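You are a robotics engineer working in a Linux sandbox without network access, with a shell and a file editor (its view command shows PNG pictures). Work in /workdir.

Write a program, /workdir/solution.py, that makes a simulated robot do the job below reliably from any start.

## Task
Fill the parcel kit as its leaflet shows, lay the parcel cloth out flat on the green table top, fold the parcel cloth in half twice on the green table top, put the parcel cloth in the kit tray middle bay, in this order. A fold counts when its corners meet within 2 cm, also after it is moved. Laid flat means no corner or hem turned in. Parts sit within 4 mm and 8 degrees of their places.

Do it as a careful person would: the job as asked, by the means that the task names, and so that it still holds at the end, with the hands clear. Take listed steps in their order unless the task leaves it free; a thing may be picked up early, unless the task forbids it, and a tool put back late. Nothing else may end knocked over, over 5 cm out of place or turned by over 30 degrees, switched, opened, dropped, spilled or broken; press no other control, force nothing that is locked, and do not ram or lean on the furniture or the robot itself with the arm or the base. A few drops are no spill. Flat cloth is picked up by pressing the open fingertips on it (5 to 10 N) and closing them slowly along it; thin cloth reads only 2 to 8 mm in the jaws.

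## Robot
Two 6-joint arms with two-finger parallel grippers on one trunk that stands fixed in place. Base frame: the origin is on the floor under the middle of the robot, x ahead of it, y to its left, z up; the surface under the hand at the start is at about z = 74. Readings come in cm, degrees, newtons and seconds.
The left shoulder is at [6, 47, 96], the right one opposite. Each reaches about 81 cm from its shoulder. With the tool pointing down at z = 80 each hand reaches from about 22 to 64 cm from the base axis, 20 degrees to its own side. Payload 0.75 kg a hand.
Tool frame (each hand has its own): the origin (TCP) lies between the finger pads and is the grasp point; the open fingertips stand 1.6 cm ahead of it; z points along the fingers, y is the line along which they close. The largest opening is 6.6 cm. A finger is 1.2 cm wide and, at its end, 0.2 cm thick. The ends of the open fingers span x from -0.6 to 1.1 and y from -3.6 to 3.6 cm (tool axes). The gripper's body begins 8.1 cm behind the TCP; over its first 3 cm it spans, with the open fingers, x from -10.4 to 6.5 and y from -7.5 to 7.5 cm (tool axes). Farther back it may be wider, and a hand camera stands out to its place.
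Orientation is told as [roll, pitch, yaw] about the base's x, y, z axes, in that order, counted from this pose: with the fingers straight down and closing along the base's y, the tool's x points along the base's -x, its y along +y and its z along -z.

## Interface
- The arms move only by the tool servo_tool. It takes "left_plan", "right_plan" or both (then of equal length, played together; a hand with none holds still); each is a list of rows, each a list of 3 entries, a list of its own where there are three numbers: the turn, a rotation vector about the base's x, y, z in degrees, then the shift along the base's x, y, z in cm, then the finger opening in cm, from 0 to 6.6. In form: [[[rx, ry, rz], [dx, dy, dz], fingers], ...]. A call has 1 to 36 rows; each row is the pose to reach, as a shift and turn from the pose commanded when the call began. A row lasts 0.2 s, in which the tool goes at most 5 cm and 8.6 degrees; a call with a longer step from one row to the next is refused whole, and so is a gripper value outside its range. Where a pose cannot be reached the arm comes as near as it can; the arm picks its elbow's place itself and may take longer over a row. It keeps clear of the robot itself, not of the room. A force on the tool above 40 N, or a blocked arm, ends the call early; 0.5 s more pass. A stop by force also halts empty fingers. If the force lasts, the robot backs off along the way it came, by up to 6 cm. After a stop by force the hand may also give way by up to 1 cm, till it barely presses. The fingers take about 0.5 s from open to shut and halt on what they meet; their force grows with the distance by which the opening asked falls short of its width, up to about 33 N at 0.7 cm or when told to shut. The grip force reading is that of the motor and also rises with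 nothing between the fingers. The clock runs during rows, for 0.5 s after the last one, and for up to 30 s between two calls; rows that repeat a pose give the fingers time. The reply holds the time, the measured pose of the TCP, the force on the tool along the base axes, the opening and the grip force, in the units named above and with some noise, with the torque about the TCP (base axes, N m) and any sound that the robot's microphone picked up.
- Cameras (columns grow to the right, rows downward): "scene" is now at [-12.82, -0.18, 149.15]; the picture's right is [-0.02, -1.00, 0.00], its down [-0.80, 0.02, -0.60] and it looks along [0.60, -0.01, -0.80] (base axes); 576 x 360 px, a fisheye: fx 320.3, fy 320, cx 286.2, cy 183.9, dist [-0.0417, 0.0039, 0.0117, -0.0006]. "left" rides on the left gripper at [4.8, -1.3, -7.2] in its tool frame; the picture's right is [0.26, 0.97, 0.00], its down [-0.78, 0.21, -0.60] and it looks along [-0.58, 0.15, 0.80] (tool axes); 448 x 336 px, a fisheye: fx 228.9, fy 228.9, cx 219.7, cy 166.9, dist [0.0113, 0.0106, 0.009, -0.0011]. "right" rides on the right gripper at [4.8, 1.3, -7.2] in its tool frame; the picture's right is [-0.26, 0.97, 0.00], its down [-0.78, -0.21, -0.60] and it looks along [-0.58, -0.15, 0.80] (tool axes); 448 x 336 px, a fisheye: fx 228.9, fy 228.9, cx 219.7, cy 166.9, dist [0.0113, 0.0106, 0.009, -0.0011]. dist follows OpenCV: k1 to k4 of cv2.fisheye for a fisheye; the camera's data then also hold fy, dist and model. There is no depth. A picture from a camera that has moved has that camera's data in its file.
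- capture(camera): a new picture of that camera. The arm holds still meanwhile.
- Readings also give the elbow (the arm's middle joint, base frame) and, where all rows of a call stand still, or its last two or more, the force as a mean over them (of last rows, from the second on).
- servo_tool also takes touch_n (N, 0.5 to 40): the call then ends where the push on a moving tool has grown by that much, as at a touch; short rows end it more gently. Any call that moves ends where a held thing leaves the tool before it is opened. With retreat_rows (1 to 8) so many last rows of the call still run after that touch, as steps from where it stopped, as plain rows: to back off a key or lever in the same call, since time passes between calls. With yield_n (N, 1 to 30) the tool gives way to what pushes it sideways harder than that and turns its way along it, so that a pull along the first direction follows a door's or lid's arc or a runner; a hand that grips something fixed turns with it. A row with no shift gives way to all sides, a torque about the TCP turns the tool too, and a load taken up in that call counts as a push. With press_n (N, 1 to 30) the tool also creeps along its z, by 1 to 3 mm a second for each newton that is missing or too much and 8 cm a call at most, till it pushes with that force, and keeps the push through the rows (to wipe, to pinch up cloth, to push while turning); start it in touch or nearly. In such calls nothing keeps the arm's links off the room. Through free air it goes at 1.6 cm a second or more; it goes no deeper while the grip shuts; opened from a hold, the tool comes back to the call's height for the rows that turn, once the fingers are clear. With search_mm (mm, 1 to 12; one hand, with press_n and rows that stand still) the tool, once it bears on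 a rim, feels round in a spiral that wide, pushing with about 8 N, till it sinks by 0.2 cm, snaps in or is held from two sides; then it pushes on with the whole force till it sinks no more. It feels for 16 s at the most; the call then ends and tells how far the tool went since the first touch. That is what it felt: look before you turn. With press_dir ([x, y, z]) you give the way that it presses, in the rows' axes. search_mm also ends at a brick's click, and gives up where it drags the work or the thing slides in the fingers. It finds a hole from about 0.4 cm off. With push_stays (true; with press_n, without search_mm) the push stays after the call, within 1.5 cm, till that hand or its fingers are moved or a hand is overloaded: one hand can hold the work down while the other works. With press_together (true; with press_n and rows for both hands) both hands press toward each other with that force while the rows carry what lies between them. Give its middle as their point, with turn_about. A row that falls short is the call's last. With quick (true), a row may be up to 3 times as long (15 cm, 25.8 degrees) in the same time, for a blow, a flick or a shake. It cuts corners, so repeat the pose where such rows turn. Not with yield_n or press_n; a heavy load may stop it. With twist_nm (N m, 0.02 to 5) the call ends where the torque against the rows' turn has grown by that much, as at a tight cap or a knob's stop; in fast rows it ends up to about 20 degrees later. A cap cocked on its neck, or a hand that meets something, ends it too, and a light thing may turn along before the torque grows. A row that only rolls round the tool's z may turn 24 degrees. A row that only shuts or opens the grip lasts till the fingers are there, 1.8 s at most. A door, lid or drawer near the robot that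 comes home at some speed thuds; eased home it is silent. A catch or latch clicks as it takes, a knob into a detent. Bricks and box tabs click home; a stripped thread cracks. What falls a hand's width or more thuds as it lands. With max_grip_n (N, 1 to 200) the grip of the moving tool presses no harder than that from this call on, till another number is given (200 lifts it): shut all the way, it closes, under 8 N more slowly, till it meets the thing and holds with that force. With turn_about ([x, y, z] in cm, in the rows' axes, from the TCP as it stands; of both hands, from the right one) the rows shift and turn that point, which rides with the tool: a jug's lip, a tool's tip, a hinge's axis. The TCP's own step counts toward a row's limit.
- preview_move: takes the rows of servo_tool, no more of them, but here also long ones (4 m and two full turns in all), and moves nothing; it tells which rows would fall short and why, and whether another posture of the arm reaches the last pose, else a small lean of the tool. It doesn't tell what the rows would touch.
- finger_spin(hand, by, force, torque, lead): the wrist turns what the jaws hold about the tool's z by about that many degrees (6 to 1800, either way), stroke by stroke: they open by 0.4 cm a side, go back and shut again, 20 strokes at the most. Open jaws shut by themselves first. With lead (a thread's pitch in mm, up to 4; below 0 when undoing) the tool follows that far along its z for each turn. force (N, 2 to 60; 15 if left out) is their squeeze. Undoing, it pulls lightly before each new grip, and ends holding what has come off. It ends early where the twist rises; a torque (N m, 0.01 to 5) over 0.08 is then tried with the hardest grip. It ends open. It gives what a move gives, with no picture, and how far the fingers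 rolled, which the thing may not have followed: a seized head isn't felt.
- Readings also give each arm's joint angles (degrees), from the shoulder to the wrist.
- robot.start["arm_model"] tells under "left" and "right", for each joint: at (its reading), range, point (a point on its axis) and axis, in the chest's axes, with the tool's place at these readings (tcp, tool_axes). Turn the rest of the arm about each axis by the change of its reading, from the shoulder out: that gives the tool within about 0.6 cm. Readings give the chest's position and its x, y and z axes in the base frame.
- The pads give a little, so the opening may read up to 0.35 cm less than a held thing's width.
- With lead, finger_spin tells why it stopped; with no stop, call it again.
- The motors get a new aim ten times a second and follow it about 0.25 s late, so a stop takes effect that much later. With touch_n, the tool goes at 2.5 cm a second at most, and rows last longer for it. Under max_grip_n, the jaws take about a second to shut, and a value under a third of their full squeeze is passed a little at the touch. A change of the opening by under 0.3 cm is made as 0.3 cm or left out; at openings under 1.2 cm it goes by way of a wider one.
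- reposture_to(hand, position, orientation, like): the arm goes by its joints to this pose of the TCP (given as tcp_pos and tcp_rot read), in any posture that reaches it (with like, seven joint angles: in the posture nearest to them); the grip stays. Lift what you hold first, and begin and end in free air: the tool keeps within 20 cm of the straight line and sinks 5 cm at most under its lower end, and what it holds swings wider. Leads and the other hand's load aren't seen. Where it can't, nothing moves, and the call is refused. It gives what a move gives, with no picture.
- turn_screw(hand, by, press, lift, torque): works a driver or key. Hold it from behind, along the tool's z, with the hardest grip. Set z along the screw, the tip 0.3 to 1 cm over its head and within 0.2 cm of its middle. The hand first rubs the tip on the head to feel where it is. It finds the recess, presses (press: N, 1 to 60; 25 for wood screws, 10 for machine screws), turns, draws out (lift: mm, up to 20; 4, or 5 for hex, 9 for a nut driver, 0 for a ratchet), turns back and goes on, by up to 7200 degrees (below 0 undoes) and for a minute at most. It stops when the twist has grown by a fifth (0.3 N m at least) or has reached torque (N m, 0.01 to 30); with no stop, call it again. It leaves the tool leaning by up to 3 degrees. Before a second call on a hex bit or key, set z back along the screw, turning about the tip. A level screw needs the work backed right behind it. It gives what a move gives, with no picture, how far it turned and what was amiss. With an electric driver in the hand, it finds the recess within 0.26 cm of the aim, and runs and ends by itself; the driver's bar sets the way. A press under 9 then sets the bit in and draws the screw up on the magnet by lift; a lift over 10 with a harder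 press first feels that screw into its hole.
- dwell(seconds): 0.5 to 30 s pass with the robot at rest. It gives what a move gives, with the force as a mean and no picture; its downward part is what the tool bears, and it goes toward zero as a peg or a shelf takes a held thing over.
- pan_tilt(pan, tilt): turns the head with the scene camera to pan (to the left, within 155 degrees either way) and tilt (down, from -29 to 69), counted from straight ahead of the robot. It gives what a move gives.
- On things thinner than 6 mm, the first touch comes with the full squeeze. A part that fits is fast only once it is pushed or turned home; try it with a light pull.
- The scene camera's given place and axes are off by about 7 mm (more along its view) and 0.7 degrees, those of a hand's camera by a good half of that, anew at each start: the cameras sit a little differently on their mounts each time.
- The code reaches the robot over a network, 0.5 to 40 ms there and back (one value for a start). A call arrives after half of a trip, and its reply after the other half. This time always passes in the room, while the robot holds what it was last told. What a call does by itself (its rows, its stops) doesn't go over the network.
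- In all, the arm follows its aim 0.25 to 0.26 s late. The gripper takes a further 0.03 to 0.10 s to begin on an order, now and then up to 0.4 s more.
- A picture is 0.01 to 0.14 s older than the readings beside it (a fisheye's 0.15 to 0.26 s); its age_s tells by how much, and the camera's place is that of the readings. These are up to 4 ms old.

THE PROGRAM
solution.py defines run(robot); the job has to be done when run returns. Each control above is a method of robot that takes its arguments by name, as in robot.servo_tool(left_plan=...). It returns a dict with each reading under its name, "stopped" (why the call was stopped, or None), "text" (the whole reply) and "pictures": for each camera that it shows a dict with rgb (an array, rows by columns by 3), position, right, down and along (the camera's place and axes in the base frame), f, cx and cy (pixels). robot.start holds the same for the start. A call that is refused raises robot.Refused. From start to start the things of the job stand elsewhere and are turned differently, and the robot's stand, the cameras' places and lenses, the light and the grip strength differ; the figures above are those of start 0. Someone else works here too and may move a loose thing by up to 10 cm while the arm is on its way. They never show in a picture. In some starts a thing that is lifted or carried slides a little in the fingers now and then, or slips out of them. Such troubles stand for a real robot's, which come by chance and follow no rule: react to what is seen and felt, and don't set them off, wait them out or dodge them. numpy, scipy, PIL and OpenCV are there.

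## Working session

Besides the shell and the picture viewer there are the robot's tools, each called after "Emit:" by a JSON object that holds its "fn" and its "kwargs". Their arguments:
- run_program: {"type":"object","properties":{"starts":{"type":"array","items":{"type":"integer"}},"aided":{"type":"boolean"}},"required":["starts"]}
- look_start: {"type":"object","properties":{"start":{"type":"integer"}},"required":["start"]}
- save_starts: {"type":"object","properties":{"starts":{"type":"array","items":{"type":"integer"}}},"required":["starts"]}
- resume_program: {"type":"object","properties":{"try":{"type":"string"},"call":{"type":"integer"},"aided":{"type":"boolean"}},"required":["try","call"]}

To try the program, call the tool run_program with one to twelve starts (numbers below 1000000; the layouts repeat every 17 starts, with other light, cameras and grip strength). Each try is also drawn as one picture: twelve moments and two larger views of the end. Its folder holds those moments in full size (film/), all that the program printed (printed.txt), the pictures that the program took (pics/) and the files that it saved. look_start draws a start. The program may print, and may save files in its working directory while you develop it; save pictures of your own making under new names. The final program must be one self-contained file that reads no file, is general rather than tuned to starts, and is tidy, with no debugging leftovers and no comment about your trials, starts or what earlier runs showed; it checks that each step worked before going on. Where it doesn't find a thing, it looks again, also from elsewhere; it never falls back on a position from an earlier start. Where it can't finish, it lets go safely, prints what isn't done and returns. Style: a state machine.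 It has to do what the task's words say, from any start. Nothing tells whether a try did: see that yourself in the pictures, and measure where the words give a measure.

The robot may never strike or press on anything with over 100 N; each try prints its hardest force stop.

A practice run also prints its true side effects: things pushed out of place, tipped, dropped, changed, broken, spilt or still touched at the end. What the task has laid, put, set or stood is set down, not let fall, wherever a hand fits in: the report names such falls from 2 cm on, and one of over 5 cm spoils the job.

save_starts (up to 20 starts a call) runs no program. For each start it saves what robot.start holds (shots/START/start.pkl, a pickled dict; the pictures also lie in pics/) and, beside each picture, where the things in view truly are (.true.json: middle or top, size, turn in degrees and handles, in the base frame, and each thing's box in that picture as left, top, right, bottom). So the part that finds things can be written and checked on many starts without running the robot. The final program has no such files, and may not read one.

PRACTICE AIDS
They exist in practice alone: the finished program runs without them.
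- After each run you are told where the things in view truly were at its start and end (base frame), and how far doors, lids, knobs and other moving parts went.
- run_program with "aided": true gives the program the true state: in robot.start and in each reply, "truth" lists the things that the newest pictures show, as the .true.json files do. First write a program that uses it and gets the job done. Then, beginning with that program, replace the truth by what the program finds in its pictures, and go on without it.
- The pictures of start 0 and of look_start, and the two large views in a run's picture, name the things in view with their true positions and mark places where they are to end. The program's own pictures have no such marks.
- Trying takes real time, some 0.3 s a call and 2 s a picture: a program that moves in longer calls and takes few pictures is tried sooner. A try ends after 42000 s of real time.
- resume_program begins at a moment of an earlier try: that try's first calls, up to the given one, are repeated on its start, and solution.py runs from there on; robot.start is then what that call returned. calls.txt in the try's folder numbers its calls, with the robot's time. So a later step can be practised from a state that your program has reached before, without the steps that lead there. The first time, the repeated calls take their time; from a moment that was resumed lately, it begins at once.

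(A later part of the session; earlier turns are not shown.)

```bash
cd /workdir; sed -n 1,330p src/h_cloth.py
```

```text
# ---------------------------------------------------------------- laying out, folding and stowing the cloth

class Cloth:
    """Spreads the cloth by its corners, folds it twice, and lays it in the tray.

    It is folded from far to near, then from right to left, so its four corners end at the near left.
    """

    SIZES = ((SHORT, LONG), (LONG, SHORT / 2), (LONG / 2, SHORT / 2))
    DUTIES = ("the cloth is not laid flat", "its first fold is not made", "its second fold is not made",
              "it is not in the middle bay")

    def __init__(self, rig, finder):
        self.rig, self.finder = rig, finder
        self.hands = Hands(rig, finder.cloth)
        self.outline = self.expected = self.tail = self.pinched = self.closed = None
        self.spans, self.remedies, self.areas = [], [], []
        self.rounds = self.diagonal = self.folds = self.slides = self.stage = 0

    @property
    def board(self):
        """Where the leaflet begins, behind the place for the cloth."""
        return apply(self.finder.leaflet.T, [[0, -LEAFLET.WIDTH / 2, 0], [0, 8, 0]])[:, 0].min()

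    @property
    def wall(self):
        """Where the tray begins, to the right of the place for the cloth."""
        return apply(self.finder.tray.T, TRAY.pieces()[0])[:, 1].max()

    @property
    def place(self):
        """Where the middle of the flat cloth is to lie."""
        front = self.finder.front
        near = np.clip(front + 0.45 * (self.board - front - SHORT), front + 0.4, max(23, front + 3))
        return on_table((near + SHORT / 2, max(9.3, self.wall + 26)))

    # ------------------------------------------------------------ looking

    def picture(self, arm=None):
        view = self.rig.picture(arm)
        for thing in (self.finder.leaflet, self.finder.tray):
            for piece in thing.shape.pieces():
                view.hide(apply(thing.T, piece), 2)
        dbg.view(self, view)  # DBG
        return view

    def seen(self, *views):
        return Outline(views, self.finder.front, right=min(-48, self.finder.tray.T[1, 3] - 14))

    def expect(self, middle, one, other):
        """Notes a rectangle as the place where the cloth should now be."""
        shares = mesh(*[np.linspace(-0.54, 0.54, 7)] * 2)
        points = (middle + shares[np.abs(shares).max(1) > 0.5] @ (one, other))[:, :2]
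        self.expected = np.maximum(points, (self.finder.front + 0.8, -np.inf))

    def look(self):
        """Looks at the cloth from both sides, and again wherever its border was hidden."""
        rig, finder = self.rig, self.finder
        points, self.expected = self.expected, None
        for arm in rig.arms:
            arm.grip = OPEN
        if points is None:
            rig.park(*rig.arms)
            finder.overview()
            points = self.seen(self.picture()).rim[::10]
        middle, views = points.mean(0), []
        wanted = {arm: points[np.sign(arm.shoulder[1]) * (points - middle)[:, 1] > -3] for arm in rig.arms}
        for distance in (36, 30, 38):
            goals = {arm: rig.viewpoint(arm, on_table((own.min(0) + own.max(0)) / 2), distance,
                                        pitches=(-15, -30, -45, 0), points=on_table(own)) for arm, own in wanted.items()}
            goals = {arm: T for arm, T in goals.items() if T is not None}
            crowded = len(goals) == 2 and apart(*(arm.balls(T, OPEN) for arm, T in goals.items())) < 4
            for group in [{arm: T} for arm, T in goals.items()] if crowded else [goals]:
                rig.go_all(({rig.other(arm): rig.other(arm).park for arm in group} if crowded else {}) | group)
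                views += [self.picture(arm) for arm in group]
            scene = self.picture()
            self.outline = self.seen(scene, *views)
            hidden = self.outline.rim[~self.outline.sure]
            if len(hidden) < 12:
                break
            hidden = hidden[norm(hidden - hidden[len(hidden) // 2]) < 15]
            wanted = {min(rig.arms, key=lambda arm: norm(arm.shoulder[:2] - hidden.mean(0))): hidden}
        finder.cloth.shape, finder.cloth.T = Heap(self.outline.chart, self.outline.mask), np.eye(4)
        dbg.outline(self, [scene] + views)  # DBG

    def approach(self, grabs, poses):
        """Brings the hands over their pinches, makes sure that the cloth still lies as it did, and gives their views."""
        self.hands.hover({arm: shifted(T, -grabs[arm].draw) for arm, T in poses.items()},
                         {arm: grab.opening for arm, grab in grabs.items()})
        views = {arm: self.picture(arm) for arm in grabs}
        inner = on_table(self.outline.chart.xy[cv2.erode(np.uint8(self.outline.mask), np.ones((7, 7))) > 0], 0.15)
        gone = Outline.STEP ** 2 * max((view.sees(inner) & (sample(view.covered(), view.pixel(inner)) < 0.2)).sum()
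                                       for view in views.values())
        log('gone', gone)  # DBG
        if gone > 15:
            raise Retry("the cloth has been moved")
        return views

    def locate(self, ear, reach, views):
        """Moves an ear's tip to where the first view that shows them has its outermost edges meet, if that is within reach."""
        for view in views:
            try:
                now = Outline([view], self.finder.front, ear.tip)
            except Retry:
                continue
            rim = (on_table(now.rim) - ear.tip) @ ear.axes.T
            near = rim[now.sure & (norm(rim - rim[rim.sum(1).argmin()]) < 4.5)]
            if len(near) > 20 and np.ptp(near, axis=0).min() > 1.5:
                tip = np.percentile(near, 10, axis=0)
                log('locate', view.arm and view.arm.name, ear.tip[:2], tip, len(near), norm(near - tip).min(), (ear.tip + tip @ ear.axes)[:2])  # DBG
                if norm(tip) < reach and norm(near - tip).min() < 1.8:
                    ear.tip = ear.tip + tip @ ear.axes
                    return tip @ ear.axes
        log('locate: not found', ear.tip[:2])  # DBG
        return np.zeros(3)

    def inspect(self):
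        """Tells the step that the cloth is ready for."""
        self.look()
        leeway = np.clip((len(self.remedies) - 4) / 8, 0, 1)
        margins = ((1.3, 1.3 + 0.7 * leeway, 1.2 + 0.4 * leeway, 1.1 + 0.8 * leeway), (2.4, 3.5, 2.5), (2.8, 3.5, 2.5))
        fault = self.outline.fault(self.SIZES[self.folds], *margins[self.folds])
        fault = dbg.verdict(self, fault)  # DBG
        if not fault:
            self.stage = self.folds + 1
            return ("fold", "fold over", "stow")[self.folds]
        print(f"the cloth is not {'folded well' if self.folds else 'flat'} yet: {fault}")
        self.folds = self.slides = self.stage = 0
        self.remedies.append(self.remedy())
        return self.remedies[-1]

    def remedy(self):
        """The next step towards a flat cloth: its diagonals are pulled for as long as that gains something."""
        self.areas.append(self.outline.area / LONG / SHORT)
        if not self.remedies:
            return "draw out"
        pulls = len(list(itertools.takewhile(lambda step: step == "pull", self.remedies[::-1])))
        gaining = pulls < 4 or pulls < 7 and self.areas[-1] > max(self.areas[-4:-2], default=0) + 0.02
        log('frame', self.outline.frame(), self.areas[-1])  # DBG
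        return "pull" if gaining and self.areas[-1] > 0.45 and self.outline.frame()[0] < 10 else "spread"

    # ------------------------------------------------------------ spreading

    def draw_out(self):
        """Drags the heap's near lobes apart and towards the robot, which bares the corners that lie in them."""
        hands, points = self.hands, self.outline.chart.xy[self.outline.mask]
        for kind, near, aside in itertools.product((Grab, Touch), (max(29, self.finder.front + 9), 34), (0, -4)):
            ends = on_table((near, max(5 + aside, self.wall + 24))) + np.outer((1, -1), 17 * Y)
            grabs = {}
            for arm, outward, end in zip(self.rig.arms, (150, -127), ends):
                reach = points @ turn(2, outward)[:2, 0]
                start = on_table(points[reach > reach.max() - 3].mean(0))
                way = start + np.array([(0, 0, 0), (0.15, 0.35, 0), (0.35, 0.7, 0), (0.65, 0.92, 0), (1, 1, 0)]) * (end - start)
                grabs[arm] = kind.skid(way, heading(way - arm.shoulder) + 90, 1.8, 30)
            cost, plan = hands.plan(grabs)
            log('draw way', [g.point[:2] for g in grabs.values()], ends[:, :2].tolist(), cost)  # DBG
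            if plan:
                self.approach(grabs, plan[0])
                hands.drag(plan, 7)
                self.expect(ends.mean(0) + 11 * X, 28 * X, 38 * Y)
                return "inspect"
        return "spread"

    def taut(self, indices, scores, middle, axes, inset):
        """The ways of two fingertips that stand so far inside opposite corners, and draw them to their places."""
        outline, starts, ends = self.outline, [], []
        for k in (self.diagonal, self.diagonal + 2):
            back = inset + 1.2 * (scores[k] < 0.2)
            starts.append(outline.foothold(indices[k] + (-1) ** k * int(back / outline.STEP), inset))
            back = np.sqrt(max(norm(starts[-1][:2] - outline.rim[indices[k]]) ** 2 - inset ** 2, inset ** 2))
            ends.append(middle + (((-1, -1), (1, -1), (1, 1), (-1, 1))[k]
                                  * (np.array((LONG, SHORT)) * 0.518 - (back, inset))) @ axes)
        shares, (first, last) = np.linspace(0, 1, 4), ((a - b) / 2 for a, b in (starts, ends))
        halves = (turn(2, shares * wrap(heading(last) - heading(first))) @ unit(first)
                  * np.linspace(norm(first), norm(last), 4)[:, None])
        middles = np.linspace(np.mean(starts, 0), np.mean(ends, 0), 4)
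        return sorted((middles + halves, middles - halves), key=lambda way: -way[:, 1].sum())

    def pull(self):
        """Presses the fingertips on two opposite corners, and draws the diagonal between them taut."""
        hands, (_, indices, scores) = self.hands, self.outline.frame()
        tips = on_table(self.outline.rim[indices])
        yaw = heading((-1, 1, 1, -1) @ tips)
        axes = turn(2, yaw + np.clip(wrap(90 - yaw, 180), -40, 40)).T[:2]
        self.diagonal = {"draw out": 0, "pull": 1 - self.diagonal}.get(self.remedies[-2], norm(tips[:2] - tips[2:]).argmin())
        for inset, aside in itertools.product((1.6, 2.6, 3.6), (0, -2.5, 2.5)):
            ways = self.taut(indices, scores, self.place + aside * Y, axes, inset)
            grabs = {arm: Touch.skid(way, np.full(4, heading(way.mean(0) - arm.shoulder) + 90), 0, 15)
                     for arm, way in zip(self.rig.arms, ways)}
            cost, plan = hands.plan(grabs)
            log('pull way', self.diagonal, inset, aside, [way[[0, -1], :2].tolist() for way in ways], cost, plan and [list(plan[k].values()) for k in (0, -1)])  # DBG
            if plan:
                self.approach(grabs, plan[0])
                hands.drag(plan, 6)
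                dbg.status('pulled')  # DBG
                self.tail = None
                self.expect(self.place + aside * Y, LONG * axes[0], SHORT * axes[1])
                return "inspect"
        self.remedies.append("spread")
        return "spread"

    def pairs(self):
        """Pairs of corners, the most promising first: those that look most like the ends of a long hem."""
        found, last = [], np.array(self.spans[-2:])
        short = 0.25 if self.spans and last[-1] < 32.5 else 1.0 if len(last) == 2 and (abs(last - 36) < 4).all() else 0.6
        for a, b in itertools.combinations(self.outline.corners()[:7], 2):
            share, angle = self.outline.between(a.point, b.point), abs(wrap(a.inward - b.inward))
            adjacent, long = expit(28 * (0.39 - share)), expit(60 * share - 0.06 * angle - 10)
            value = 0.1 + adjacent * (long + short * (1 - long))
            for corner in (a, b):
                value *= np.interp(corner.score, (0, 0.1, 0.2, 0.4, 0.55), (0.3, 0.45, 0.7, 1.1, 1.25))
                if self.tail is not None and (corner.point - self.outline.middle) @ self.tail > 4:
                    value *= 1.25
            if self.tail is not None and last[-1] >= 40:
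                value *= 1 if sum(norm(self.pinched - corner.point).min() < 8 for corner in (a, b)) == 1 else 0.1
            if 17 < norm(b.point - a.point) < LONG + 2.5:
                found.append((value, a, b))
        return sorted(found, key=lambda entry: -entry[0])

    @staticmethod
    def corner_grab(corner):
        return Grab(corner.point + 2.3 * turn(2, corner.inward)[:, 0], corner.inward + 90, 4.4,
                    slack=30 if corner.score > 0.2 else 45)

    def lift_plan(self, corners):
        """The grabs that bring two corners up side by side, and to which side the cloth will trail from them."""
        left, right = self.rig.arms
        grabs = {arm: self.corner_grab(corner) for arm, corner in corners.items()}
        line, middle = grabs[left].point - grabs[right].point, (grabs[left].point + grabs[right].point) / 2
        body = sum(c.score * turn(2, c.inward)[:, 0] for c in corners.values()) + 0.02 * (self.outline.middle - middle)
        sense, swivel = np.sign(np.cross(body, line)[2]), wrap(90 - heading(line))
        shares = np.array([0, 0.33, 0.66, 1])
        centres = middle + shares[:, None] * (on_table((36, 6)) - middle) + (7 + 25 * shares[:, None]) * Z
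        for arm, side in ((left, 1), (right, -1)):
            spin = np.clip(wrap(90 - 90 * sense - 45 * side * sense - corners[arm].inward - swivel), -50, 50)
            grabs[arm].stops = [*(centres + side * 0.46 * turn(2, shares * swivel) @ line),
                                on_table((35 - 12 * sense, 9 + 18 * side), 1)]
            grabs[arm].spins = np.r_[shares, 1] * (swivel + spin)
        return grabs, sense

    def choose(self):
        """The best pair of corners that the hands can take: grabs, plan and side; None if there is none."""
        left, right = self.rig.arms
        pairs, ease, options = self.pairs(), {}, []
        least = 0.18 if norm(self.outline.middle - on_table((36, 5))) > 13 else 0
        for value, a, b in pairs:
            for corners in ({left: a, right: b}, {left: b, right: a}):
                for key in corners.items():
                    if key not in ease:
                        ease[key] = self.hands.ease(key[0], self.corner_grab(key[1]))
                if unit(corners[left].point - corners[right].point)[1] > -0.45 and value > least * pairs[0][0]:
                    options.append((sum(ease[key] for key in corners.items()) / 6 - np.log(value), corners))
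        for cost, corners in sorted(options, key=lambda entry: entry[0])[:6]:
            if np.isfinite(cost):
                grabs, sense = self.lift_plan(corners)
                effort, plan = self.hands.plan(grabs)
                log('pair', cost, effort, sense, [(a.name, c.point[:2], c.inward, c.score) for a, c in corners.items()])  # DBG
                if plan:
                    return grabs, plan, sense
        return None

    def hang(self, tips):
        """How far the cloth hangs down between the hands."""
        view, drops = self.picture(), np.arange(45, 15, -0.5)
        points = np.linspace(*tips, 15)[:, None] - drops[:, None] * Z
        covered = (sample(view.covered(), view.pixel(points)) * view.sees(points)).mean(0) > 0.25
        log('hang', drops[covered.argmax()], covered.any())  # DBG
        return np.clip(drops[covered.argmax()] - 1 if covered.any() else SHORT - 3, 24, LONG - 3)

    def spread(self):
        """Lifts two corners, stretches the cloth between them and lays it down trailing."""
        hands = self.hands
        self.rounds += 1
        choice = self.choose()
        if not choice or self.rounds % 8 == 0:
            return "fetch"
        grabs, plan, sense = choice
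        self.approach(grabs, plan[0])
        hands.take(grabs, plan[0])
        self.finder.cloth.T = None
        hands.carry(plan[1:-1], 2.5)
        self.lay_out(hands.stretch(plan[-2]), sense)
        return "inspect"

    def lay_out(self, span, sense):
        """Lays down the cloth that hangs between the hands, trailing from them along x with this sense."""
        rig, hands, front = self.rig, self.hands, self.finder.front
        sides = dict(zip(rig.arms, (Y, -Y)))
        length = SHORT - 3 if span < 40 else 23.0
        if span <= 32.5:
            hands.carry(hands.onward({arm: [on_table((35, 4), 44) + span / 2 * side] for arm, side in sides.items()}), 2.5)
            length = self.hang([apply(arm.tcp, PAD) for arm in rig.arms])
        depth = min(length + 3, SHORT)
        least = front + (1.3 if front < 20 else 2.5)
        near = np.clip(self.board - SHORT - 4.4, least, max(23, least)) + (SHORT - depth) / 2
        drag = np.clip(self.board - 0.5 - near - depth if sense > 0 else near - 17.8, 2.0, 5)
        for smoothing, back, aside in itertools.product((True, False), (0, 1.5, 3.5), (0, -2.5, 3)):
            middle = on_table((near + depth / 2, max(9.3 if span > 32.5 else 6, self.wall + 8 + span / 2) + aside))
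            end = middle - sense * (depth / 2 - 3 - back) * X
            way = trailing(end, sense * X, length, drag, length + 3 - depth)
            way = way if smoothing else np.vstack([way, end + 0.8 * Z])
            landings = {arm: Grab(end + span / 2 * side, upright_yaw(arm.tcp) + 90, 4.6, slack=30)
                        for arm, side in sides.items() if smoothing}
            plan = hands.onward({arm: [*(way + span / 2 * side), *([landings[arm]] if smoothing else [])]
                                 for arm, side in sides.items()})
            if plan:
                break
        log('lay', span, sense, near, length, smoothing, back, aside, plan and list(plan[-1].values()))  # DBG
        if landings:
            hands.lay(landings, plan)
        else:
            hands.carry(plan)
            hands.release(rig.arms)
        self.tail, self.pinched = sense * X, end + np.outer((0.5, -0.5), span * Y)
        self.spans.append(span)
        self.expect(middle, X * depth, Y * max(span + 6, 34))

    def fetch(self):
        """Brings the cloth within reach of both hands, or shakes it up, by taking it with one."""
        hands, options = self.hands, []
        middle, shake = self.outline.middle, self.rounds % 8 == 0
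        for corner, arm in itertools.product(self.outline.corners()[:7], self.rig.arms):
            grab = self.corner_grab(corner)
            lead = unit(on_table((36, 3)) - middle)
            end = on_table((36, 3), 1) + 9 * lead
            grab.stops = [grab.point + 6 * Z, *([on_table((33, 3 - 8 * arm.sign), 44)] * shake), end + 6 * Z, end]
            grab.spins = np.zeros(len(grab.stops))
            options.append((hands.ease(arm, grab) / 3 - 3 * unit(corner.point - middle) @ lead - corner.score, arm, grab))
        for _, arm, grab in sorted(options, key=lambda entry: entry[0])[:6]:
            plan = hands.plan({arm: grab})[1]
```

```bash
cd /workdir; sed -n 330,581p src/h_cloth.py; cat src/z_job.py
```

```text
            plan = hands.plan({arm: grab})[1]
            if plan:
                log('fetch', arm.name, grab.point, grab.stops[-1])  # DBG
                self.approach({arm: grab}, plan[0])
                hands.take({arm: grab}, plan[0])
                self.finder.cloth.T = self.tail = None
                hands.carry(plan[1:], 2.5)
                hands.release([arm])
                return "inspect"
        raise Retry("no hand reaches the cloth")

    def put_down(self):
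        """After a mishap: lowers what the hands still hold onto the middle of the table, and frees them."""
        rig, hands = self.rig, self.hands
        arms, self.expected = hands.holding, None
        for arm in rig.arms:
            if arm not in arms:
                rig.fingers({arm: max(arm.width, 3.0)})
                rig.rise(arm)
        if len(arms) == 1:
            rig.park(rig.other(arms[0]))
        tips = np.array([apply(arm.tcp, PAD) for arm in arms])
        if arms and (tips[:, 2].max() > TABLE + 4 or tips[:, 1].max() < self.wall):
            middle, height = tips.mean(0), tips[:, 2].max() - TABLE
            offsets = (tips - middle) * (1, 1, 0)
            offsets *= 15 / max(15, norm(offsets[0]))
            lifts = [on_table(middle, 36), on_table((38, 2), 36)] * int(middle[1] < self.wall + 5)
            for x, y in ((29, 6), (33, 9), (27, 0), (36, 3)):
                way = np.array((lifts or [on_table((42, y), min(height, 36))])
                               + [on_table((x + 7, y), min(height, 36) / 2 + 1), on_table((x, y), 1)])
                plan = hands.onward({arm: way + offset for arm, offset in zip(arms, offsets)})
                if plan:
                    hands.carry(plan)
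                    break
            self.tail = None
        if arms:
            hands.release(arms)

    # ------------------------------------------------------------ folding

    def crease_grabs(self, ends, way, lift):
        """The grabs that lift the cloth by the crease between its ends, and take the crease's middle along a way."""
        across, grabs = unit(ends[0] - ends[1]), {}
        swivel, half = wrap(90 - heading(across)), norm(ends[0] - ends[1]) / 2 - 2.6
        for arm, sense in zip(self.rig.arms, (1, -1)):
            grab = grabs[arm] = Grab(ends.mean(0) + sense * half * across, heading(across) + 90, 4.5)
            middle = ends.mean(0) + lift * Z
            grab.stops = np.vstack([middle + sense * half * across, (middle + way[0]) / 2 + sense * half * turn(2, swivel / 2) @ across,
                                    way + sense * half * Y])
            grab.spins = swivel * np.r_[0, 0.5, np.ones(len(way))]
        return grabs

    def fold(self):
        """Pinches the cloth at both ends of the crease, lifts it so that it hangs double, and lays it down trailing."""
        hands, quad, hang = self.hands, self.outline.quad(), SHORT / 2 - 2.2
        middles = (quad + np.roll(quad, -1, 0)) / 2
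        ends = max((middles[::2], middles[1::2]), key=lambda ends: norm(ends[0] - ends[1]))
        for x, y in itertools.product((0, 1.5, -1.5), (13.5, 11.5)):
            tips = on_table((max(29.5, self.finder.front + 6.5) + x, y))
            grabs = self.crease_grabs(ends[np.argsort(-ends[:, 1])], grazing(tips, hang, tips[0] - 20.5), hang + 5.5)
            cost, plan = hands.plan(grabs)
            log('fold way', ends[:, :2].round(1).tolist(), tips[:2], cost)  # DBG
            if plan:
                break
        else:
            print("the hands do not reach the crease")
            self.remedies.append("pull" if self.remedies[-2:] != ["pull"] * 2 else "spread")
            return self.remedies[-1]
        self.approach(grabs, plan[0])
        dbg.status('before fold')  # DBG
        hands.take(grabs, plan[0])
        dbg.quick(self, 'f-taken')  # DBG
        self.finder.cloth.T = self.tail = None
        hands.carry(plan[1:4], 2.0)
        self.rig.call("dwell", seconds=0.5)
        dbg.quick(self, 'f-hanging')  # DBG
        hands.carry(plan[4:6], 1.5)
        dbg.quick(self, 'f-grazed')  # DBG
        hands.carry(plan[6:], 1.5)
        dbg.quick(self, 'f-landed')  # DBG
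        hands.loosen(grabs, 3.0, 0.1 * Z, 2.5 * (X + Z))
        dbg.quick(self, 'f-released')  # DBG
        self.expect(tips + SHORT / 4 * X, SHORT / 2 * X, LONG * Y)
        self.folds = 1
        return "inspect"

    def fold_over(self):
        """Lifts the strip's right end with both hands, draws its left end near, and turns the one over onto the other."""
        rig, hands, quad = self.rig, self.hands, self.outline.quad()
        start, end = (row[np.argsort(row[:, 0])] for row in np.split(quad[np.argsort(quad[:, 1])], 2))
        along = unit(end[1] - start[1])
        across = np.cross(along, Z)
        ears = {rig.left: Ear(start[0], along, across), rig.right: Ear(start[1], along, -across)}
        grabs = {rig.left: Shove(ears[rig.left], (-0.6, 2.2), 4.7, 2 * PLY, (0.29, 0.62)),
                 rig.right: Shove(ears[rig.right], (-0.6, 1.4), 4.7, 2 * PLY)}
        arc = np.array([(-22.5, 22), (-18.5, 19), (-9, 13), (-3, 5.5), (0, 1.5)]) @ (along, Z)
        for y in max(5, self.wall + 24.5) + np.array([0, 1.5, -1.5]):
            move = (y - start[0, 1] - 4.1) * along
            way = np.vstack([3 * along + 6 * Z, move + arc])
            for grab in grabs.values():
                grab.stops, grab.spins = grab.point + grab.draw + way, np.zeros(len(way))
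            cost, plan = hands.plan(grabs)
            log('fold over way', start[:, :2].round(1).tolist(), y, cost, plan and list(plan[0].values()))  # DBG
            if plan:
                break
        else:
            print("the hands do not reach the end of the folded cloth")
            self.folds = 0
            return "spread"
        views = self.approach(grabs, plan[0])
        poses = {arm: shifted(T, self.locate(ears[arm], 2.5, [views[arm]])) for arm, T in plan[0].items()}
        dbg.quick(self, 'before')  # DBG
        hands.take(grabs, poses)
        dbg.quick(self, 'taken', rig.left)  # DBG
        self.finder.cloth.T = None
        pads = {arm: on_table(apply(arm.tcp, PAD)) for arm in grabs}
        tail = Ear(start[0] + move + 6 * along, -along, across)
        length = (pads[rig.left] - ears[rig.left].tip) @ along

        def onto_tail(stops):
            shift = tail.tip - ears[rig.left].tip + 0.15 * across - 2 * length * along
            return hands.onward({arm: pad + shift + stops for arm, pad in pads.items()})

        hands.carry(hands.onward({arm: pad + way[:2] for arm, pad in pads.items()}) or plan[1:3], 2.2)
        self.locate(tail, 7, (self.picture(arm) for arm in (None, rig.left)))
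        dbg.quick(self, 'drawn', None, tail.tip); log('ear', length, pads[rig.left] - ears[rig.left].tip)  # DBG
        hands.carry(onto_tail(arc[1:-1] + 0.9 * along) or plan[3:-1], 2.2)
        self.locate(tail, 4, [self.picture(rig.left)])
        dbg.quick(self, 'aim', None, tail.tip)  # DBG
        hands.carry(onto_tail(np.outer((3, 1.5), Z)) or plan[-1:], 1.0)
        self.expect(tail.tip - LONG / 4 * along + SHORT / 4 * across, LONG / 2 * along, SHORT / 2 * across)
        self.folds, self.closed = 2, -along
        hands.loosen(grabs, 2.4, 1.2 * along, along + 3 * Z)
        dbg.quick(self, 'folded', rig.left)  # DBG
        rig.slide(rig.right, shifted(rig.right.tcp, 4 * Z - 14 * Y))
        for margin in (norm(start[1] - start[0]) - 1.9, 1.9):
            shove = Shove(Ear(tail.tip + 4 * PLY * Z, -along, across), (-0.35, margin), OPEN, -0.23)
            plan = hands.onward({rig.left: [shove]})
            log('wipe', margin, plan and list(plan[0].values()))  # DBG
            if plan:
                hands.wipe(rig.left, shove, plan[0][rig.left])
                dbg.quick(self, 'wiped')  # DBG
        return "inspect"

    # ------------------------------------------------------------ stowing

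    def packet(self):
        """The packet's corners, the middle of its closed edge, and the direction in which that edge faces."""
        quad = self.outline.quad()
        middles = (quad + np.roll(quad, -1, 0)) / 2
        k = (unit(middles - quad.mean(0)) @ self.closed).argmax()
        self.closed = unit(middles[k] - middles[k - 2])
        return quad, middles[k], self.closed

    def bay(self):
        """The middle of the tray on the table, and the direction along its bays towards the robot."""
        T = self.finder.tray.T
        return on_table(pos(T)), -np.sign(T[0, 0]) * T[:3, 0]

    def lane(self, quad, goal, swivel):
        """The places of the packet's middle, and its turns, on a smooth way to the goal between tray and leaflet."""
        tray, leaflet, middle = self.finder.tray, self.finder.leaflet, quad.mean(0)
        rim = np.vstack(np.linspace(quad, np.roll(quad, 1, 0), 9)) - middle
        gate = (apply(tray.T, TRAY.half) + apply(leaflet.T, -LEAFLET.WIDTH / 2 * Y)) / 2
        marks = np.array([middle, *[gate, on_table((goal[0], self.wall))] * int(middle[1] > self.wall), goal])
        arcs = np.r_[0, np.cumsum(norm(np.diff(marks[:, :2], axis=0)))]
        shares = np.linspace(0, 1, 3 + 2 * int(arcs[-1] / 8))
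        way = np.array([*(np.interp(shares * arcs[-1], arcs, marks[:, k]) for k in (0, 1)), swivel * shares]).T

        def misfit(inner):
            way[1:-1] = inner.reshape(-1, 3)
            swept, steps = apply(pose(on_table(way, 1), turn(2, way[:, 2])), rim), np.diff(way, axis=0) * (1, 1, 0.2)
            gaps = np.minimum(box_distance(apply(inv(tray.T), swept)[..., :2], TRAY.half[:2]), leaflet.distance(swept))
            return np.r_[0.4 * steps.ravel(), np.diff(steps, axis=0).ravel(), np.maximum(3.5 - gaps, 0).ravel()]

        misfit(least_squares(misfit, way[1:-1].flatten(), max_nfev=30).x)
        gap = 3.5 - misfit(way[1:-1].copy())[6 * len(way) - 9:].max()  # DBG
        dbg.V['gap'] = gap  # DBG
        return on_table(way[::2]), way[::2, 2]

    def slide(self):
        """Slides the packet round the tray to behind its far wall, turning its closed edge towards the middle bay."""
        hands, arm = self.hands, self.rig.right
        (quad, edge, closed), (centre, inward) = self.packet(), self.bay()
        middle, swivel = quad.mean(0), wrap(heading(inward) - heading(closed))
        goal = centre - (16.4 + norm(edge - middle)) * inward
        way, spins = self.lane(quad, goal, swivel)
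        grab = Grab.skid(way + turn(2, spins) @ (2.2 * np.cross(Z, closed)), heading(closed) + 90 + spins, 6.0)
        cost, plan = hands.plan({arm: grab})
        log('slide way', middle[:2], swivel, 'gap', dbg.V['gap'], np.c_[way[:, :2], spins].round(0).tolist(), cost)  # DBG
        if not plan:
            raise Retry("the right hand cannot slide the packet")
        self.approach({arm: grab}, plan[0])
        dbg.quick(self, 'before slide')  # DBG
        hands.drag(plan, 7)
        dbg.quick(self, 'slid')  # DBG
        self.closed, self.slides = inward, self.slides + 1
        self.expect(goal, LONG / 2 * inward, SHORT / 2 * np.cross(Z, inward))
        return "inspect"

    def stow(self):
        """Pinches the packet's closed edge, and tows it over the far wall into the middle bay."""
        rig, hands, finder, arm = self.rig, self.hands, self.finder, self.rig.right
        finder.follow(finder.tray, rig.picture())
        (quad, edge, closed), (centre, inward) = self.packet(), self.bay()
        side, swivel = np.cross(Z, inward), wrap(heading(inward) - heading(closed))
        beyond, aside = (centre - edge) @ inward, (quad.mean(0) - centre) @ side
        log('packet', beyond, aside, swivel)  # DBG
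        if abs(beyond - 17.4) > 2.2 + self.slides / 4 or max(abs(aside), abs(swivel) / 7) > 1 + self.slides / 2:
            return "slide"
        depth = 4.85
        depth = dbg.V.get('depth', depth)  # DBG
        grab = Shove(Ear(edge, -closed, np.cross(Z, closed)), (-0.9, 0), depth + 0.9, 4 * PLY, (0.55, OPEN))
        way = np.array([(-13, 9), (-7, 10.5), (-1, 9.5), (4, 5), (11.15 - depth, 1.8)]) @ (inward, Z)
        grab.stops = np.vstack([grab.point + grab.draw + 1.5 * inward + 6 * Z, centre + way])
        grab.spins = swivel * np.r_[0, np.ones(len(way))]
        cost, plan = hands.plan({arm: grab})
        log('stow way', edge[:2], cost, plan and [plan[0][arm], plan[-1][arm]])  # DBG
        if not plan:
            raise Retry("the right hand cannot tow the packet into the tray")
        self.approach({arm: grab}, plan[0])
        dbg.quick(self, 's-before')  # DBG
        hands.take({arm: grab}, plan[0])
        dbg.quick(self, 's-taken', arm)  # DBG
        finder.cloth.T = None
        hands.carry(plan[1:3], 1.5)
        dbg.scene(self, 's-raised')  # DBG
        hands.carry(plan[3:5], 1.5)
        dbg.scene(self, 's-half')  # DBG
        hands.carry(plan[5:], 1.5)
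        dbg.quick(self, 's-landed', arm)  # DBG
        hands.loosen([arm], 3.0, 1.2 * inward + 0.3 * Z, 3.5 * Z)
        dbg.quick(self, 's-opened')  # DBG
        return "check"

    def check(self):
        """Looks whether the packet lies in the middle bay, inside its walls."""
        rig, tray = self.rig, self.finder.tray
        floor = apply(tray.T, mesh(np.linspace(-7, 7, 15), np.linspace(-5, 5, 11), [TRAY.FLOOR + 1]))
        walls = apply(tray.T, TRAY.lines[np.abs(TRAY.lines[:, 1]) < 10, :3])
        rig.right.grip = OPEN
        goal = rig.viewpoint(rig.right, pos(tray.T), 28, pitches=(-30, -15, -45, 0), points=walls)
        if goal is not None:
            rig.go(rig.right, goal)
        view = rig.picture(rig.right)
        filled, covered = ((sample(view.share("cloth", "white", "tinted"), view.pixel(points)) > 0.5)[view.sees(points)]
                           for points in (floor, walls))
        log('check', filled.sum(), len(filled), covered.sum(), len(covered)); dbg.view(self, view, 'check'); dbg.quick(self, 'stowed')  # DBG
        if filled.sum() < 0.4 * len(filled) + 1:
            raise Retry("the packet is not in the middle bay")
        self.stage = len(self.DUTIES)
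        return "finish"
# ---------------------------------------------------------------- the job

class Job:
    """The state machine. Each state gives the name of the next one."""

    PATIENCE = {"kit": 20, "cloth": 46}

    def __init__(self, robot):
        self.rig = Rig(robot)
        self.finder = Finder(self.rig)
        self.kit = Kit(self.rig, self.finder)
        self.cloth = Cloth(self.rig, self.finder)
        self.calibrated = False
        self.views = []

    @property
    def carrier(self):
        return next((arm for arm in self.rig.arms[::-1] if arm.load), None)

    @property
    def progress(self):
        return sum(slot.thing is not None for slot in self.kit.slots) + self.cloth.stage

    def wake(self):
        rig = self.rig
        rig.call("pan_tilt", pan=-3, tilt=52)
        rig.must({arm: arm.line(arm.tcp, pose(pos(arm.tcp) * (0, 1, 0) + (28, 0, 106), DOWN)) for arm in rig.arms})
        rig.park(*rig.arms)
        return "calibrate"

    def calibrate(self):
        self.finder.overview()
        snap('scene', self.finder.scene)  # DBG
        self.views = self.finder.calibrate()
        self.calibrated = True
        return "survey"

    def survey(self):
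        self.finder.look_around(self.views)
        for t in self.finder.parts: log(t.shape.name, t.T, dbg.truth(t) if t.T is not None else '')  # DBG
        self.views = []
        return "take"

    def take(self):
        return self.kit.take() if self.kit.slot else "inspect"

    def pass_on(self):
        self.kit.pass_block()
        return "seat"

    def set_down(self):
        self.kit.set_down(self.carrier)
        return "take"

    def seat(self):
        self.kit.seat()
        return "take"

    def inspect(self):
        return self.cloth.inspect()

    def draw_out(self):
        return self.cloth.draw_out()

    def spread(self):
        return self.cloth.spread()

    def pull(self):
        return self.cloth.pull()

    def fetch(self):
        return self.cloth.fetch()

    def fold(self):
        return self.cloth.fold()

    def fold_over(self):
        return self.cloth.fold_over()

    def slide(self):
        return self.cloth.slide()

    def stow(self):
        return self.cloth.stow()

    def check(self):
        return self.cloth.check()

    def regain(self):
        """Lays down whatever of the cloth the hands still hold."""
        self.cloth.put_down()
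        return "inspect"

    def recover(self):
        """Frees the hands, looks at everything anew, and goes back to the step that is due."""
        rig, finder, kit = self.rig, self.finder, self.kit
        for arm in rig.arms[::-1]:
            if arm.load and not holds(arm, arm.load.shape):
                if rig.other(arm).load is None:
                    arm.load.T = arm.tcp @ arm.held
                    finder.lose(arm.load)
                arm.load = None
        if rig.left.load and rig.right.load:
            kit.let_go(rig.left, OPEN, 8)
        for arm in rig.arms:
            if not arm.load and arm.grip < 1:
                rig.fingers({arm: OPEN})
            rig.rise(arm)
        if not self.calibrated:
            rig.park(*rig.arms)
            return "calibrate"
        if not self.carrier:
            kit.check_slot()
        rig.park(*rig.arms)
        tray = finder.tray.T
        finder.refresh(finder.overview())
        snap('recover', finder.scene)  # DBG
        if not self.carrier:
            finder.look_around([finder.scene], (False, True), finder.trace)
            return "take"
        arm, thing = self.carrier, self.carrier.load
        moved = norm(pos(finder.tray.T) - pos(tray)) > 1
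        crowded = kit.staging(arm, thing, arm.held, kit.free_spots(thing))[1] is None
        if thing.standing and thing.shape is kit.slot.shape and (moved or crowded):
            return "seat" if arm is rig.right else "pass on" if isinstance(thing.shape, Block) else "set down"
        return "set down"

    def give_up(self):
        """Puts down what the hands hold, and tells what is left to do."""
        left = [f"the {slot.shape.name} is not in its place" for slot in self.kit.slots if not slot.thing]
        print("Not done:", "; ".join(left + list(Cloth.DUTIES[self.cloth.stage:])))
        for arm in self.rig.arms[::-1]:
            if arm.load:
                self.kit.abandon(arm)
        if not self.kit.slot:
            self.cloth.put_down()
        return "finish"

    def finish(self):
        for arm in self.rig.arms:
            self.rig.rise(arm)
        self.rig.park(*self.rig.arms)
        return "done"

    STATES = {"wake": wake, "calibrate": calibrate, "survey": survey, "take": take, "pass on": pass_on,
              "set down": set_down, "seat": seat, "recover": recover, "inspect": inspect, "draw out": draw_out,
              "pull": pull, "spread": spread, "fetch": fetch, "fold": fold, "fold over": fold_over,
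              "slide": slide, "stow": stow, "check": check, "regain": regain, "give up": give_up, "finish": finish}

    def run(self, state="wake"):
        best, idle = self.progress, 0
        while state != "done":
            dbg.mark(self, state, globals())  # DBG
            try:
                state = self.STATES[state](self)
            except Retry as problem:
                print(f"{state}: {problem}")
                log('RETRY', problem)  # DBG
                state = {"give up": "finish", "finish": "done"}.get(state, "recover" if self.kit.slot else "regain")
            best, idle = max(best, self.progress), 0 if self.progress > best else idle + 1
            if idle >= self.PATIENCE["kit" if self.kit.slot else "cloth"] and state not in ("give up", "finish", "done"):
                state = "give up"


def run(robot):
    if (again := dbg.resumed(robot, globals())): return again[0].run(again[1])  # DBG
    Job(robot).run()
```

```bash
cd /workdir; cat dev/dbg.py | head -150; cat dev/e13.py; cat dev/t65.py
```

```text
import numpy as np, pickle, cv2, time, os
from PIL import Image
np.set_printoptions(suppress=True,linewidth=220,precision=2)
QUIET=[False]; ECHO=[False]; STATE={'t':0,'n':0}
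def fmt(a):
    if isinstance(a,np.ndarray) and a.shape==(4,4):
        return 'P(%.2f %.2f %.2f|x %.1f|z %.3f %.3f %.3f)'%(*a[:3,3],np.degrees(np.arctan2(a[1,0],a[0,0])),*a[:3,2])
    if isinstance(a,(float,np.floating)): return '%.2f'%a
    if isinstance(a,(list,tuple)): return '('+' '.join(fmt(x) for x in a)+')'
    return str(a)
def log(*a):
    s='[%d %.0f] '%(STATE['n'],STATE['t'])+' '.join(fmt(x) for x in a)
    if ECHO[0]: print(s)
    elif not QUIET[0]:
        with open('log.txt','a') as f: f.write(s+'\n')
def keep(name,obj):
    if ECHO[0] or QUIET[0]: return
    os.makedirs('keep',exist_ok=True)
    pickle.dump(obj,open('keep/%s.pkl'%name,'wb'))
def overlay(view,items=(),z=1):
    im=view.rgb.copy(); im[view.hidden>0]=im[view.hidden>0]//2+np.uint8([0,0,50])
    im=cv2.resize(im,None,fx=z,fy=z,interpolation=cv2.INTER_CUBIC)
    for k,it in enumerate(items):
        P=it[0].edges(it[1],view.eye)[0] if isinstance(it,tuple) else np.reshape(it,(-1,3))
        for u in (view.pixel(P)+.5)*z-.5: cv2.circle(im,(int(round(u[0])),int(round(u[1]))),1 if isinstance(it,tuple) else 2,[(0,255,255),(255,255,0),(255,0,255)][k%3],-1)
    return im
def snap(name,view,items=()):
    if ECHO[0] or QUIET[0]: return
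    os.makedirs('dbg',exist_ok=True)
    im=view if isinstance(view,np.ndarray) else overlay(view,items,2)
    Image.fromarray(im).save('dbg/%04d_%s.jpg'%(STATE['n'],name.replace(' ','_')),quality=90)
def truth(thing):
    """the true entry nearest to a thing's supposed middle, as text"""
    try:
        T=thing.T;m=thing.middle if hasattr(thing.shape,'length') else T[:3,3]-T[:3,2]*thing.shape.half[2]
        t=min((t for t in STATE['truth'] if t['name']==thing.shape.name),key=lambda t:np.linalg.norm(t['centre']-m))
        return 'mine-true %s true %s yaw %s tilt %s'%((m-t['centre']).round(2),t['centre'],t.get('yaw'),t.get('tilt'))
    except Exception as e: return ''
def _shared(G): return {k:v for k,v in G.items() if k in ('TRAY','BLACK','PINK','REEL','BOTTLE','CANDLE','WAX','SEAL','LEAFLET')}
def checkpoint(job,state,G):
    if ECHO[0] or QUIET[0]: return
    ids={id(v):k for k,v in _shared(G).items()};ids[id(job.rig.robot)]='robot'
    class P(pickle.Pickler):
        def persistent_id(s,o):
            if isinstance(o,type) and G.get(o.__name__) is o: return 'class '+o.__name__
            return ids.get(id(o))
        def reducer_override(s,o):
            if type(o).__name__=='View': return (object.__new__,(type(o),),dict(o.__dict__,maps=None))
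            return NotImplemented
    os.makedirs('keep',exist_ok=True)
    P(open('keep/ck%04d.pkl'%STATE['n'],'wb'),2).dump((job,state,dict(STATE)))
def restore(path,robot,G):
    class U(pickle.Unpickler):
        def persistent_load(s,k): return robot if k=='robot' else G[k[6:]] if k.startswith('class ') else G[k]
    job,state,st=U(open(path,'rb')).load();STATE.update(st)
    import glob; fs=glob.glob(os.path.dirname(path)+'/view*.pkl')
    if fs: BIAS[0]=pickle.load(open(sorted(fs)[-1],'rb'))['bias']
    return job,state
def resumed(robot,G):
    """(job,state) if this run is a resume; dev/resume.json maps 'time' of the moment to a checkpoint"""
    import glob,json
    if robot.start.get('time',0)<1: return None
    best=None
    for d in open('/workdir/dev/resume.txt').read().split():
        for l in open(f'/workdir/runs/{d}/log.txt'):
            if ' CHECKPOINT ' in l:
                w=l.split();k=w.index('CHECKPOINT');miss=abs(float(w[k+2])-robot.start['left_tcp_pos'][0])+abs(float(w[k+3])-robot.start['right_tcp_pos'][1])+abs(float(w[k+4])-robot.start['time'])/20
                if best is None or miss<=best[0]: best=(miss,f'/workdir/runs/{d}/keep/ck%04d.pkl'%int(w[k+1]))
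    job,state=restore(best[1],robot,G);log('resumed',best)
    return job,state
def mark(job,state,G):
    log('STATE',state,'CHECKPOINT',STATE['n'],job.rig.left.fk(job.rig.left.q)[0,3],job.rig.right.fk(job.rig.right.q)[1,3],float(STATE['t']))
    checkpoint(job,state,G)
# ---- cloth
V={}; BIAS=[np.eye(4)]
def tc():
    return next((t for t in STATE.get('truth') or [] if t['name']=='parcel cloth'),None)
def own():
    t=tc(); return None if not t or 'own_corners' not in t else np.array(t['own_corners'])@BIAS[0][:3,:3].T+BIAS[0][:3,3]
def view(c,v,name='v'):
    if ECHO[0] or QUIET[0]: return
    name+='-'+(v.arm.name if v.arm else 'scene'); snap(name,v.rgb)
    if V.get('keep'): keep('view%04d_%s'%(STATE['n'],name),dict(rgb=v.rgb,lens=v.lens,frame=v.frame,hidden=v.hidden,reference=v.reference,arm=v.arm and v.arm.name,truth=STATE.get('truth') or [],tcps=[b.tcp for b in c.rig.arms],bias=BIAS[0],tray=c.rig.things[0].T,leaflet=c.rig.things[3].T))
def status(name):
    C=own()
    if C is not None:
        D=np.linalg.norm(C[:,None]-C,axis=-1)
        log('TRUE',name,C.round(2).tolist(),'open',tc()['lies_open'],'top',tc()['top_z'],'d01 %.1f d32 %.1f d03 %.1f d12 %.1f max %.1f'%(D[0,1],D[3,2],D[0,3],D[1,2],D.max()))
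def shots(c,name):
    if not V.get('shots'): return
    for a in [a for a in c.rig.arms if a.tcp[0,3]>18 and abs(a.tcp[1,3])<56][:2]+[None]*(name!='pinched'): view(c,c.rig.picture(a),name)
    status(name); log('widths',[a.width for a in c.rig.arms],[a.tcp[:3,3] for a in c.rig.arms])
def crease(c,across):
    C=own()
    if C is None: return ''
    out=[]
    for a,b in (c.rig.arms,c.rig.arms[::-1]):
        p,q=[x.tcp[:3,:3]@(.25,0,1.6)+x.tcp[:3,3] for x in (a,b)]; d=(C-p)@across; near=np.linalg.norm(C-p,axis=1)<np.linalg.norm(C-q,axis=1)
        out.append(d[near].round(2).tolist())
    return 'true offsets %s'%out
def outline(c,vs):
    status('look')
    if ECHO[0] or QUIET[0]: return
    o=c.outline; m=o.middle; H=27; st=H/195; g=np.arange(H,-H,-st)[:390]; P=np.stack(np.meshgrid(g+m[0],g+m[1],[74.15],indexing='ij'),-1)[:,:,0]; acc=0;w=0
    for v in vs:
        k=v.sees(P)*(1/np.linalg.norm(P-v.eye,axis=-1))**8; u=v.pixel(P).astype(np.float32); acc=acc+k[...,None]*cv2.remap(v.rgb,u[...,0],u[...,1],cv2.INTER_LINEAR); w=w+k
    im=np.ascontiguousarray(np.uint8(acc/(w[...,None]+1e-40))); U=lambda p:(int(round((m[1]+H-p[1])/st)),int(round((m[0]+H-p[0])/st)))
    for p,s in zip(o.rim,o.sure): cv2.circle(im,U(p),0,(0,0,255) if s else (255,0,255))
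    for k,p in enumerate(own() if own() is not None else []): cv2.circle(im,U(p),2,(255,0,0),-1); cv2.putText(im,str(k),U(p-(2,0,0)),0,.4,(255,0,0),1)
    for k in o.corners()[:6]:
        a=np.radians(k.inward); cv2.line(im,U(k.point),U(k.point+2.3*np.array([np.cos(a),np.sin(a),0])),(0,255,255),1); cv2.putText(im,'%d'%(100*k.score),U(k.point+(1,0,0)),0,.45,(255,255,0),1)
    cv2.putText(im,'%.0f %.0f'%tuple(m[:2]),(300,385),0,.45,(255,255,255),1); snap('top',im)
def behind(corner,folds,share):
    """the true verdict, where there is one"""
    C=own()
    if C is None or not V.get('true behind'): return share
    near=C[np.argsort(np.linalg.norm(C[:,:2]-corner[:2],axis=1))[:2*folds]]
    low=near[:,2].min()<75.6; log('true behind',low,near[:,2]); return float(low)
def quick(c,name,arm=None,corner=None):
    "perhaps one hand picture, and the true tips"
    if not V.get('quick'): return
    if arm: view(c,c.rig.picture(arm),name)
    C=own(); nm=np.linalg.norm
    if C is None: return
    D=nm(C[:,None]-C,axis=-1); H=nm(C[:,None,:2]-C[:,:2],axis=-1); P=np.array([.25,0,1.6])
    near=[(a.name[0],k,t.round(1).tolist()) for a in c.rig.arms for k in range(4) for t in [a.tcp[:3,:3].T@(C[k]-a.tcp[:3,3])-P] if nm(t)<8 and a.width<3]
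    log('XP',name,'spread %.1f (3d %.1f)'%(H.max(),D.max()),'rel',(C-np.r_[C[:,:2].mean(0),74]).round(1).tolist(),'mean',C.mean(0)[:2],*(['corner',corner[:2]] if corner is not None else []),*(['tool',near,[a.width for a in c.rig.arms]] if near else []))
    return H.max()
def scene(c,name):
    if V.get('quick'): view(c,c.rig.picture(),name); quick(c,name)
def trace(rig,name):
    C=own() if V.get('trace') and name=='servo_tool' and not (ECHO[0] or QUIET[0]) else None
    if C is not None:
        import json
        with open('trace.txt','a') as f: f.write(json.dumps([STATE['n'],C.round(2).tolist(),[(a.tcp[:3,:3]@(.25,0,1.6)+a.tcp[:3,3]).round(2).tolist()+[a.width] for a in rig.arms],tc()['lies_open']])+'\n')
RR=np.array([(-14.6,20.6),(14.6,20.6),(14.6,-20.6),(-14.6,-20.6)])
def errors(C):
    "how far each true corner lies inward of the best rectangle: (across, along)"
    best=None; C=C[:,:2]; norm=lambda a:np.linalg.norm(a,axis=-1)
    for M in (RR,RR*(1,-1)):
        for drop in (None,0,1,2,3):
            k=[i for i in range(4) if i!=drop]; a=M[k]-M[k].mean(0); b=C[k]-C[k].mean(0)
            t=np.arctan2((a[:,0]*b[:,1]-a[:,1]*b[:,0]).sum(),(a*b).sum()); Q=np.array([[np.cos(t),-np.sin(t)],[np.sin(t),np.cos(t)]])
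            d=((M-M[k].mean(0))@Q.T+C[k].mean(0)-C)@Q*np.sign(M); s=np.minimum(norm(d),1.2).sum()
            if best is None or s<best[0]: best=(s,d)
    return best[1]
def verdict(c,fault):
    C=own()
    if C is None or ECHO[0] or QUIET[0]: return fault
    if c.folds:
# ---- dev: full aided run with variants
import os, time, traceback, json
def bias(job):
    A, B = [], []
    for t in job.finder.parts:
        c = [np.array(u['centre']) for u in dbg.STATE.get('truth') or [] if u['name'] == t.shape.name]
        if t.T is not None and c:
            c = min(c, key=lambda p: norm(p - t.middle))
            if norm(c - t.middle) < 2.5: A.append(c[:2]); B.append(t.middle[:2])
    if len(A) > 3:
        A, B = np.array(A), np.array(B); a, b = A - A.mean(0), B - B.mean(0)
        ang = np.degrees(np.arctan2((a[:, 0] * b[:, 1] - a[:, 1] * b[:, 0]).sum(), (a * b).sum()))
        R = turn(2, ang); dbg.BIAS[0] = pose(np.r_[B.mean(0), 0] - R @ np.r_[A.mean(0), 0], R); log('BIAS', len(A), ang, B.mean(0) - A.mean(0))
def ticket():
    "a number that no other start of this run has drawn"
    d = '/workdir/dev/tickets/' + os.path.basename(os.getcwd())[:3]; os.makedirs(d, exist_ok=True)
    for k in range(99):
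        try: os.close(os.open(f'{d}/{k}', os.O_CREAT | os.O_EXCL)); return k
        except FileExistsError: pass

def variant(k):
    return {'depth': (4.85, 4.1)[k % 2]}
def survey(job):
    n = job.survey(); bias(job); return n
CAP = 88
def run(robot):
    job, T0 = Job(robot), time.time()
    V = variant(ticket()); dbg.V.update({'quick': 1, 'keep': 1, 'go on': 1, 'trace': 1, 'veto': 3} | V); log('XP VARIANT', V)
    def wrap_state(name, f):
        def g(job):
            late = (time.time() - T0) / 60 - CAP
            if late > 0 and name not in ('finish', 'check', 'stow') or name == 'spread' and late > -22 or name in ('pull', 'untuck') and late > -12:
                log('TIME UP'); dbg.status('end'); return 'done'
            try:
                n = f(job); log('did', name, 'min', (time.time() - T0) / 60)
                return n
            except Retry:
                if name == 'check': log('XP failed', traceback.format_exc()[-200:]); return 'finish'
                raise
            except Exception as e:
                log('EXCEPTION', traceback.format_exc()); raise Retry('EXCEPTION ' + repr(e)[:80])
        return g
    Job.STATES = {k: wrap_state(k, f) for k, f in (Job.STATES | {'survey': survey}).items()}
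    Job.PATIENCE = {'kit': 14, 'cloth': 46}; job.run(); log('REAL MIN', (time.time() - T0) / 60, 'cpu', time.process_time())
# fold 2: predictors of the flap's end
import sys,numpy as np,json,re
from t60 import rows
for s in sys.argv[2].split():
    d=f'/workdir/runs/{sys.argv[1]}_start{s}/'; R=rows(sys.argv[1],s); T={json.loads(l)[0]:json.loads(l) for l in open(d+'trace.txt')}
    k=min(i for i,r in enumerate(R) if r[0]=='before'); G={}
    for r in R[k:]: G.setdefault(r[0],r)
    L=open(d+'log.txt').read(); y=float(re.search(r'fold over way \(.*?\)\) (\S+)',L)[1])
    B=G['before'][2]; na=max(n for n in T if n<=G['aim'][1]); A=np.array(T[na][1]); PL,PR=np.array(T[na][2])
    rel=max(n for n in T if n<G['folded'][1] and T[n][2][0][3]<1.2); C=np.array(T[rel][1]); QL,QR=np.array(T[rel][2]); W=G['looked'][2]
    print(s,'y %.1f len %.1f %.1f | aim L %.1f R %.1f z %.1f | D %.1f c0-y %.1f| rel d %.1f R-L %.1f slid %.1f | F3 %.1f F2-1 %.1f c1-c0 %.1f z3 %.1f z2 %.1f'%(y,B[0,1]-B[3,1],B[1,1]-B[2,1],PL[1]-y,PR[1]-y,PL[2]-74,A[0,1]-PL[1],A[0,1]-y,C[0,1]-QL[1],QR[1]-QL[1],C[0,1]-A[0,1],W[3,1]-W[0,1],W[2,1]-W[1,1],W[1,1]-W[0,1],W[3,2],W[2,2]), 'tilt x0-x3 %.1f'%(B[0,0]-B[3,0]), 'w %.2f %.2f'%(PL[3],PR[3]))
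```

```bash
cd /workdir/runs; for s in 111 112 113 114 115 116 117 118 119 120 121 122; do echo -n "$s: "; grep "REAL MIN" 026_start$s/log.txt; done; echo; grep " did " 026_start121/log.txt | awk '{printf "%s %s %s %s %s| ", $1,$2,$4,$5,$NF}'; echo; cat 026_start113/printed.txt | head -30; nproc
```

```text
111: [527 1071] REAL MIN 93.62 cpu 113.55
112: [564 1092] REAL MIN 95.60 cpu 115.53
113: [440 823] REAL MIN 50.74 cpu 69.62
114: [531 1065] REAL MIN 91.76 cpu 103.49
115: [484 970] REAL MIN 88.58 cpu 97.47
116: [499 951] REAL MIN 87.24 cpu 89.82
117: [542 1075] REAL MIN 94.62 cpu 98.39
118: [186 404] REAL MIN 22.56 cpu 50.65
119: [490 967] REAL MIN 76.12 cpu 111.94
120: [539 1068] REAL MIN 100.73 cpu 95.59
121: [457 912] REAL MIN 77.96 cpu 80.98
122: [499 975] REAL MIN 82.47 cpu 90.46

[3 8] wake min 0.30| [35 72] calibrate min 3.43| [35 72] survey min 3.57| [41 96] take min 4.54| [51 128] pass on 6.40| [74 173] seat min 8.88| [81 190] take min 9.61| [91 217] pass on 11.26| [106 243] seat min 13.55| [112 256] take min 14.26| [125 276] seat min 15.65| [132 292] take min 16.50| [138 304] set down 17.10| [145 323] take min 17.94| [155 338] seat min 19.29| [161 347] take min 19.74| [175 364] seat min 21.00| [181 374] take min 21.48| [191 389] seat min 22.43| [197 398] take min 22.89| [207 414] seat min 24.08| [213 426] take min 24.64| [224 446] seat min 26.54| [231 463] take min 27.38| [237 478] set down 28.16| [244 498] take min 29.06| [258 519] seat min 30.72| [265 535] take min 31.47| [272 550] set down 32.24| [279 569] take min 33.04| [292 590] seat min 35.43| [298 601] take min 35.95| [308 617] seat min 37.47| [308 617] take min 37.47| [315 625] inspect min 37.97| [326 654] draw out 41.14| [330 658] inspect min 41.44| [339 680] pull min 43.49| [343 684] inspect min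 43.76| [352 706] pull min 45.69| [356 711] inspect min 45.95| [370 749] fold min 52.22| [374 752] inspect min 52.45| [408 824] fold over 63.60| [413 835] inspect min 64.21| [414 835] stow min 64.26| [427 863] slide min 70.61| [433 869] inspect min 70.96| [454 902] stow min 77.60| [456 906] check min 77.77| [457 912] finish min 77.96| 
seat: the black foam block is not seen in its place
seat: the black foam block is not seen in its place
Not done: the wax stick is not in its place; the parcel seal is not in its place; the cloth is not laid flat; its first fold is not made; its second fold is not made; it is not in the middle bay
2
```

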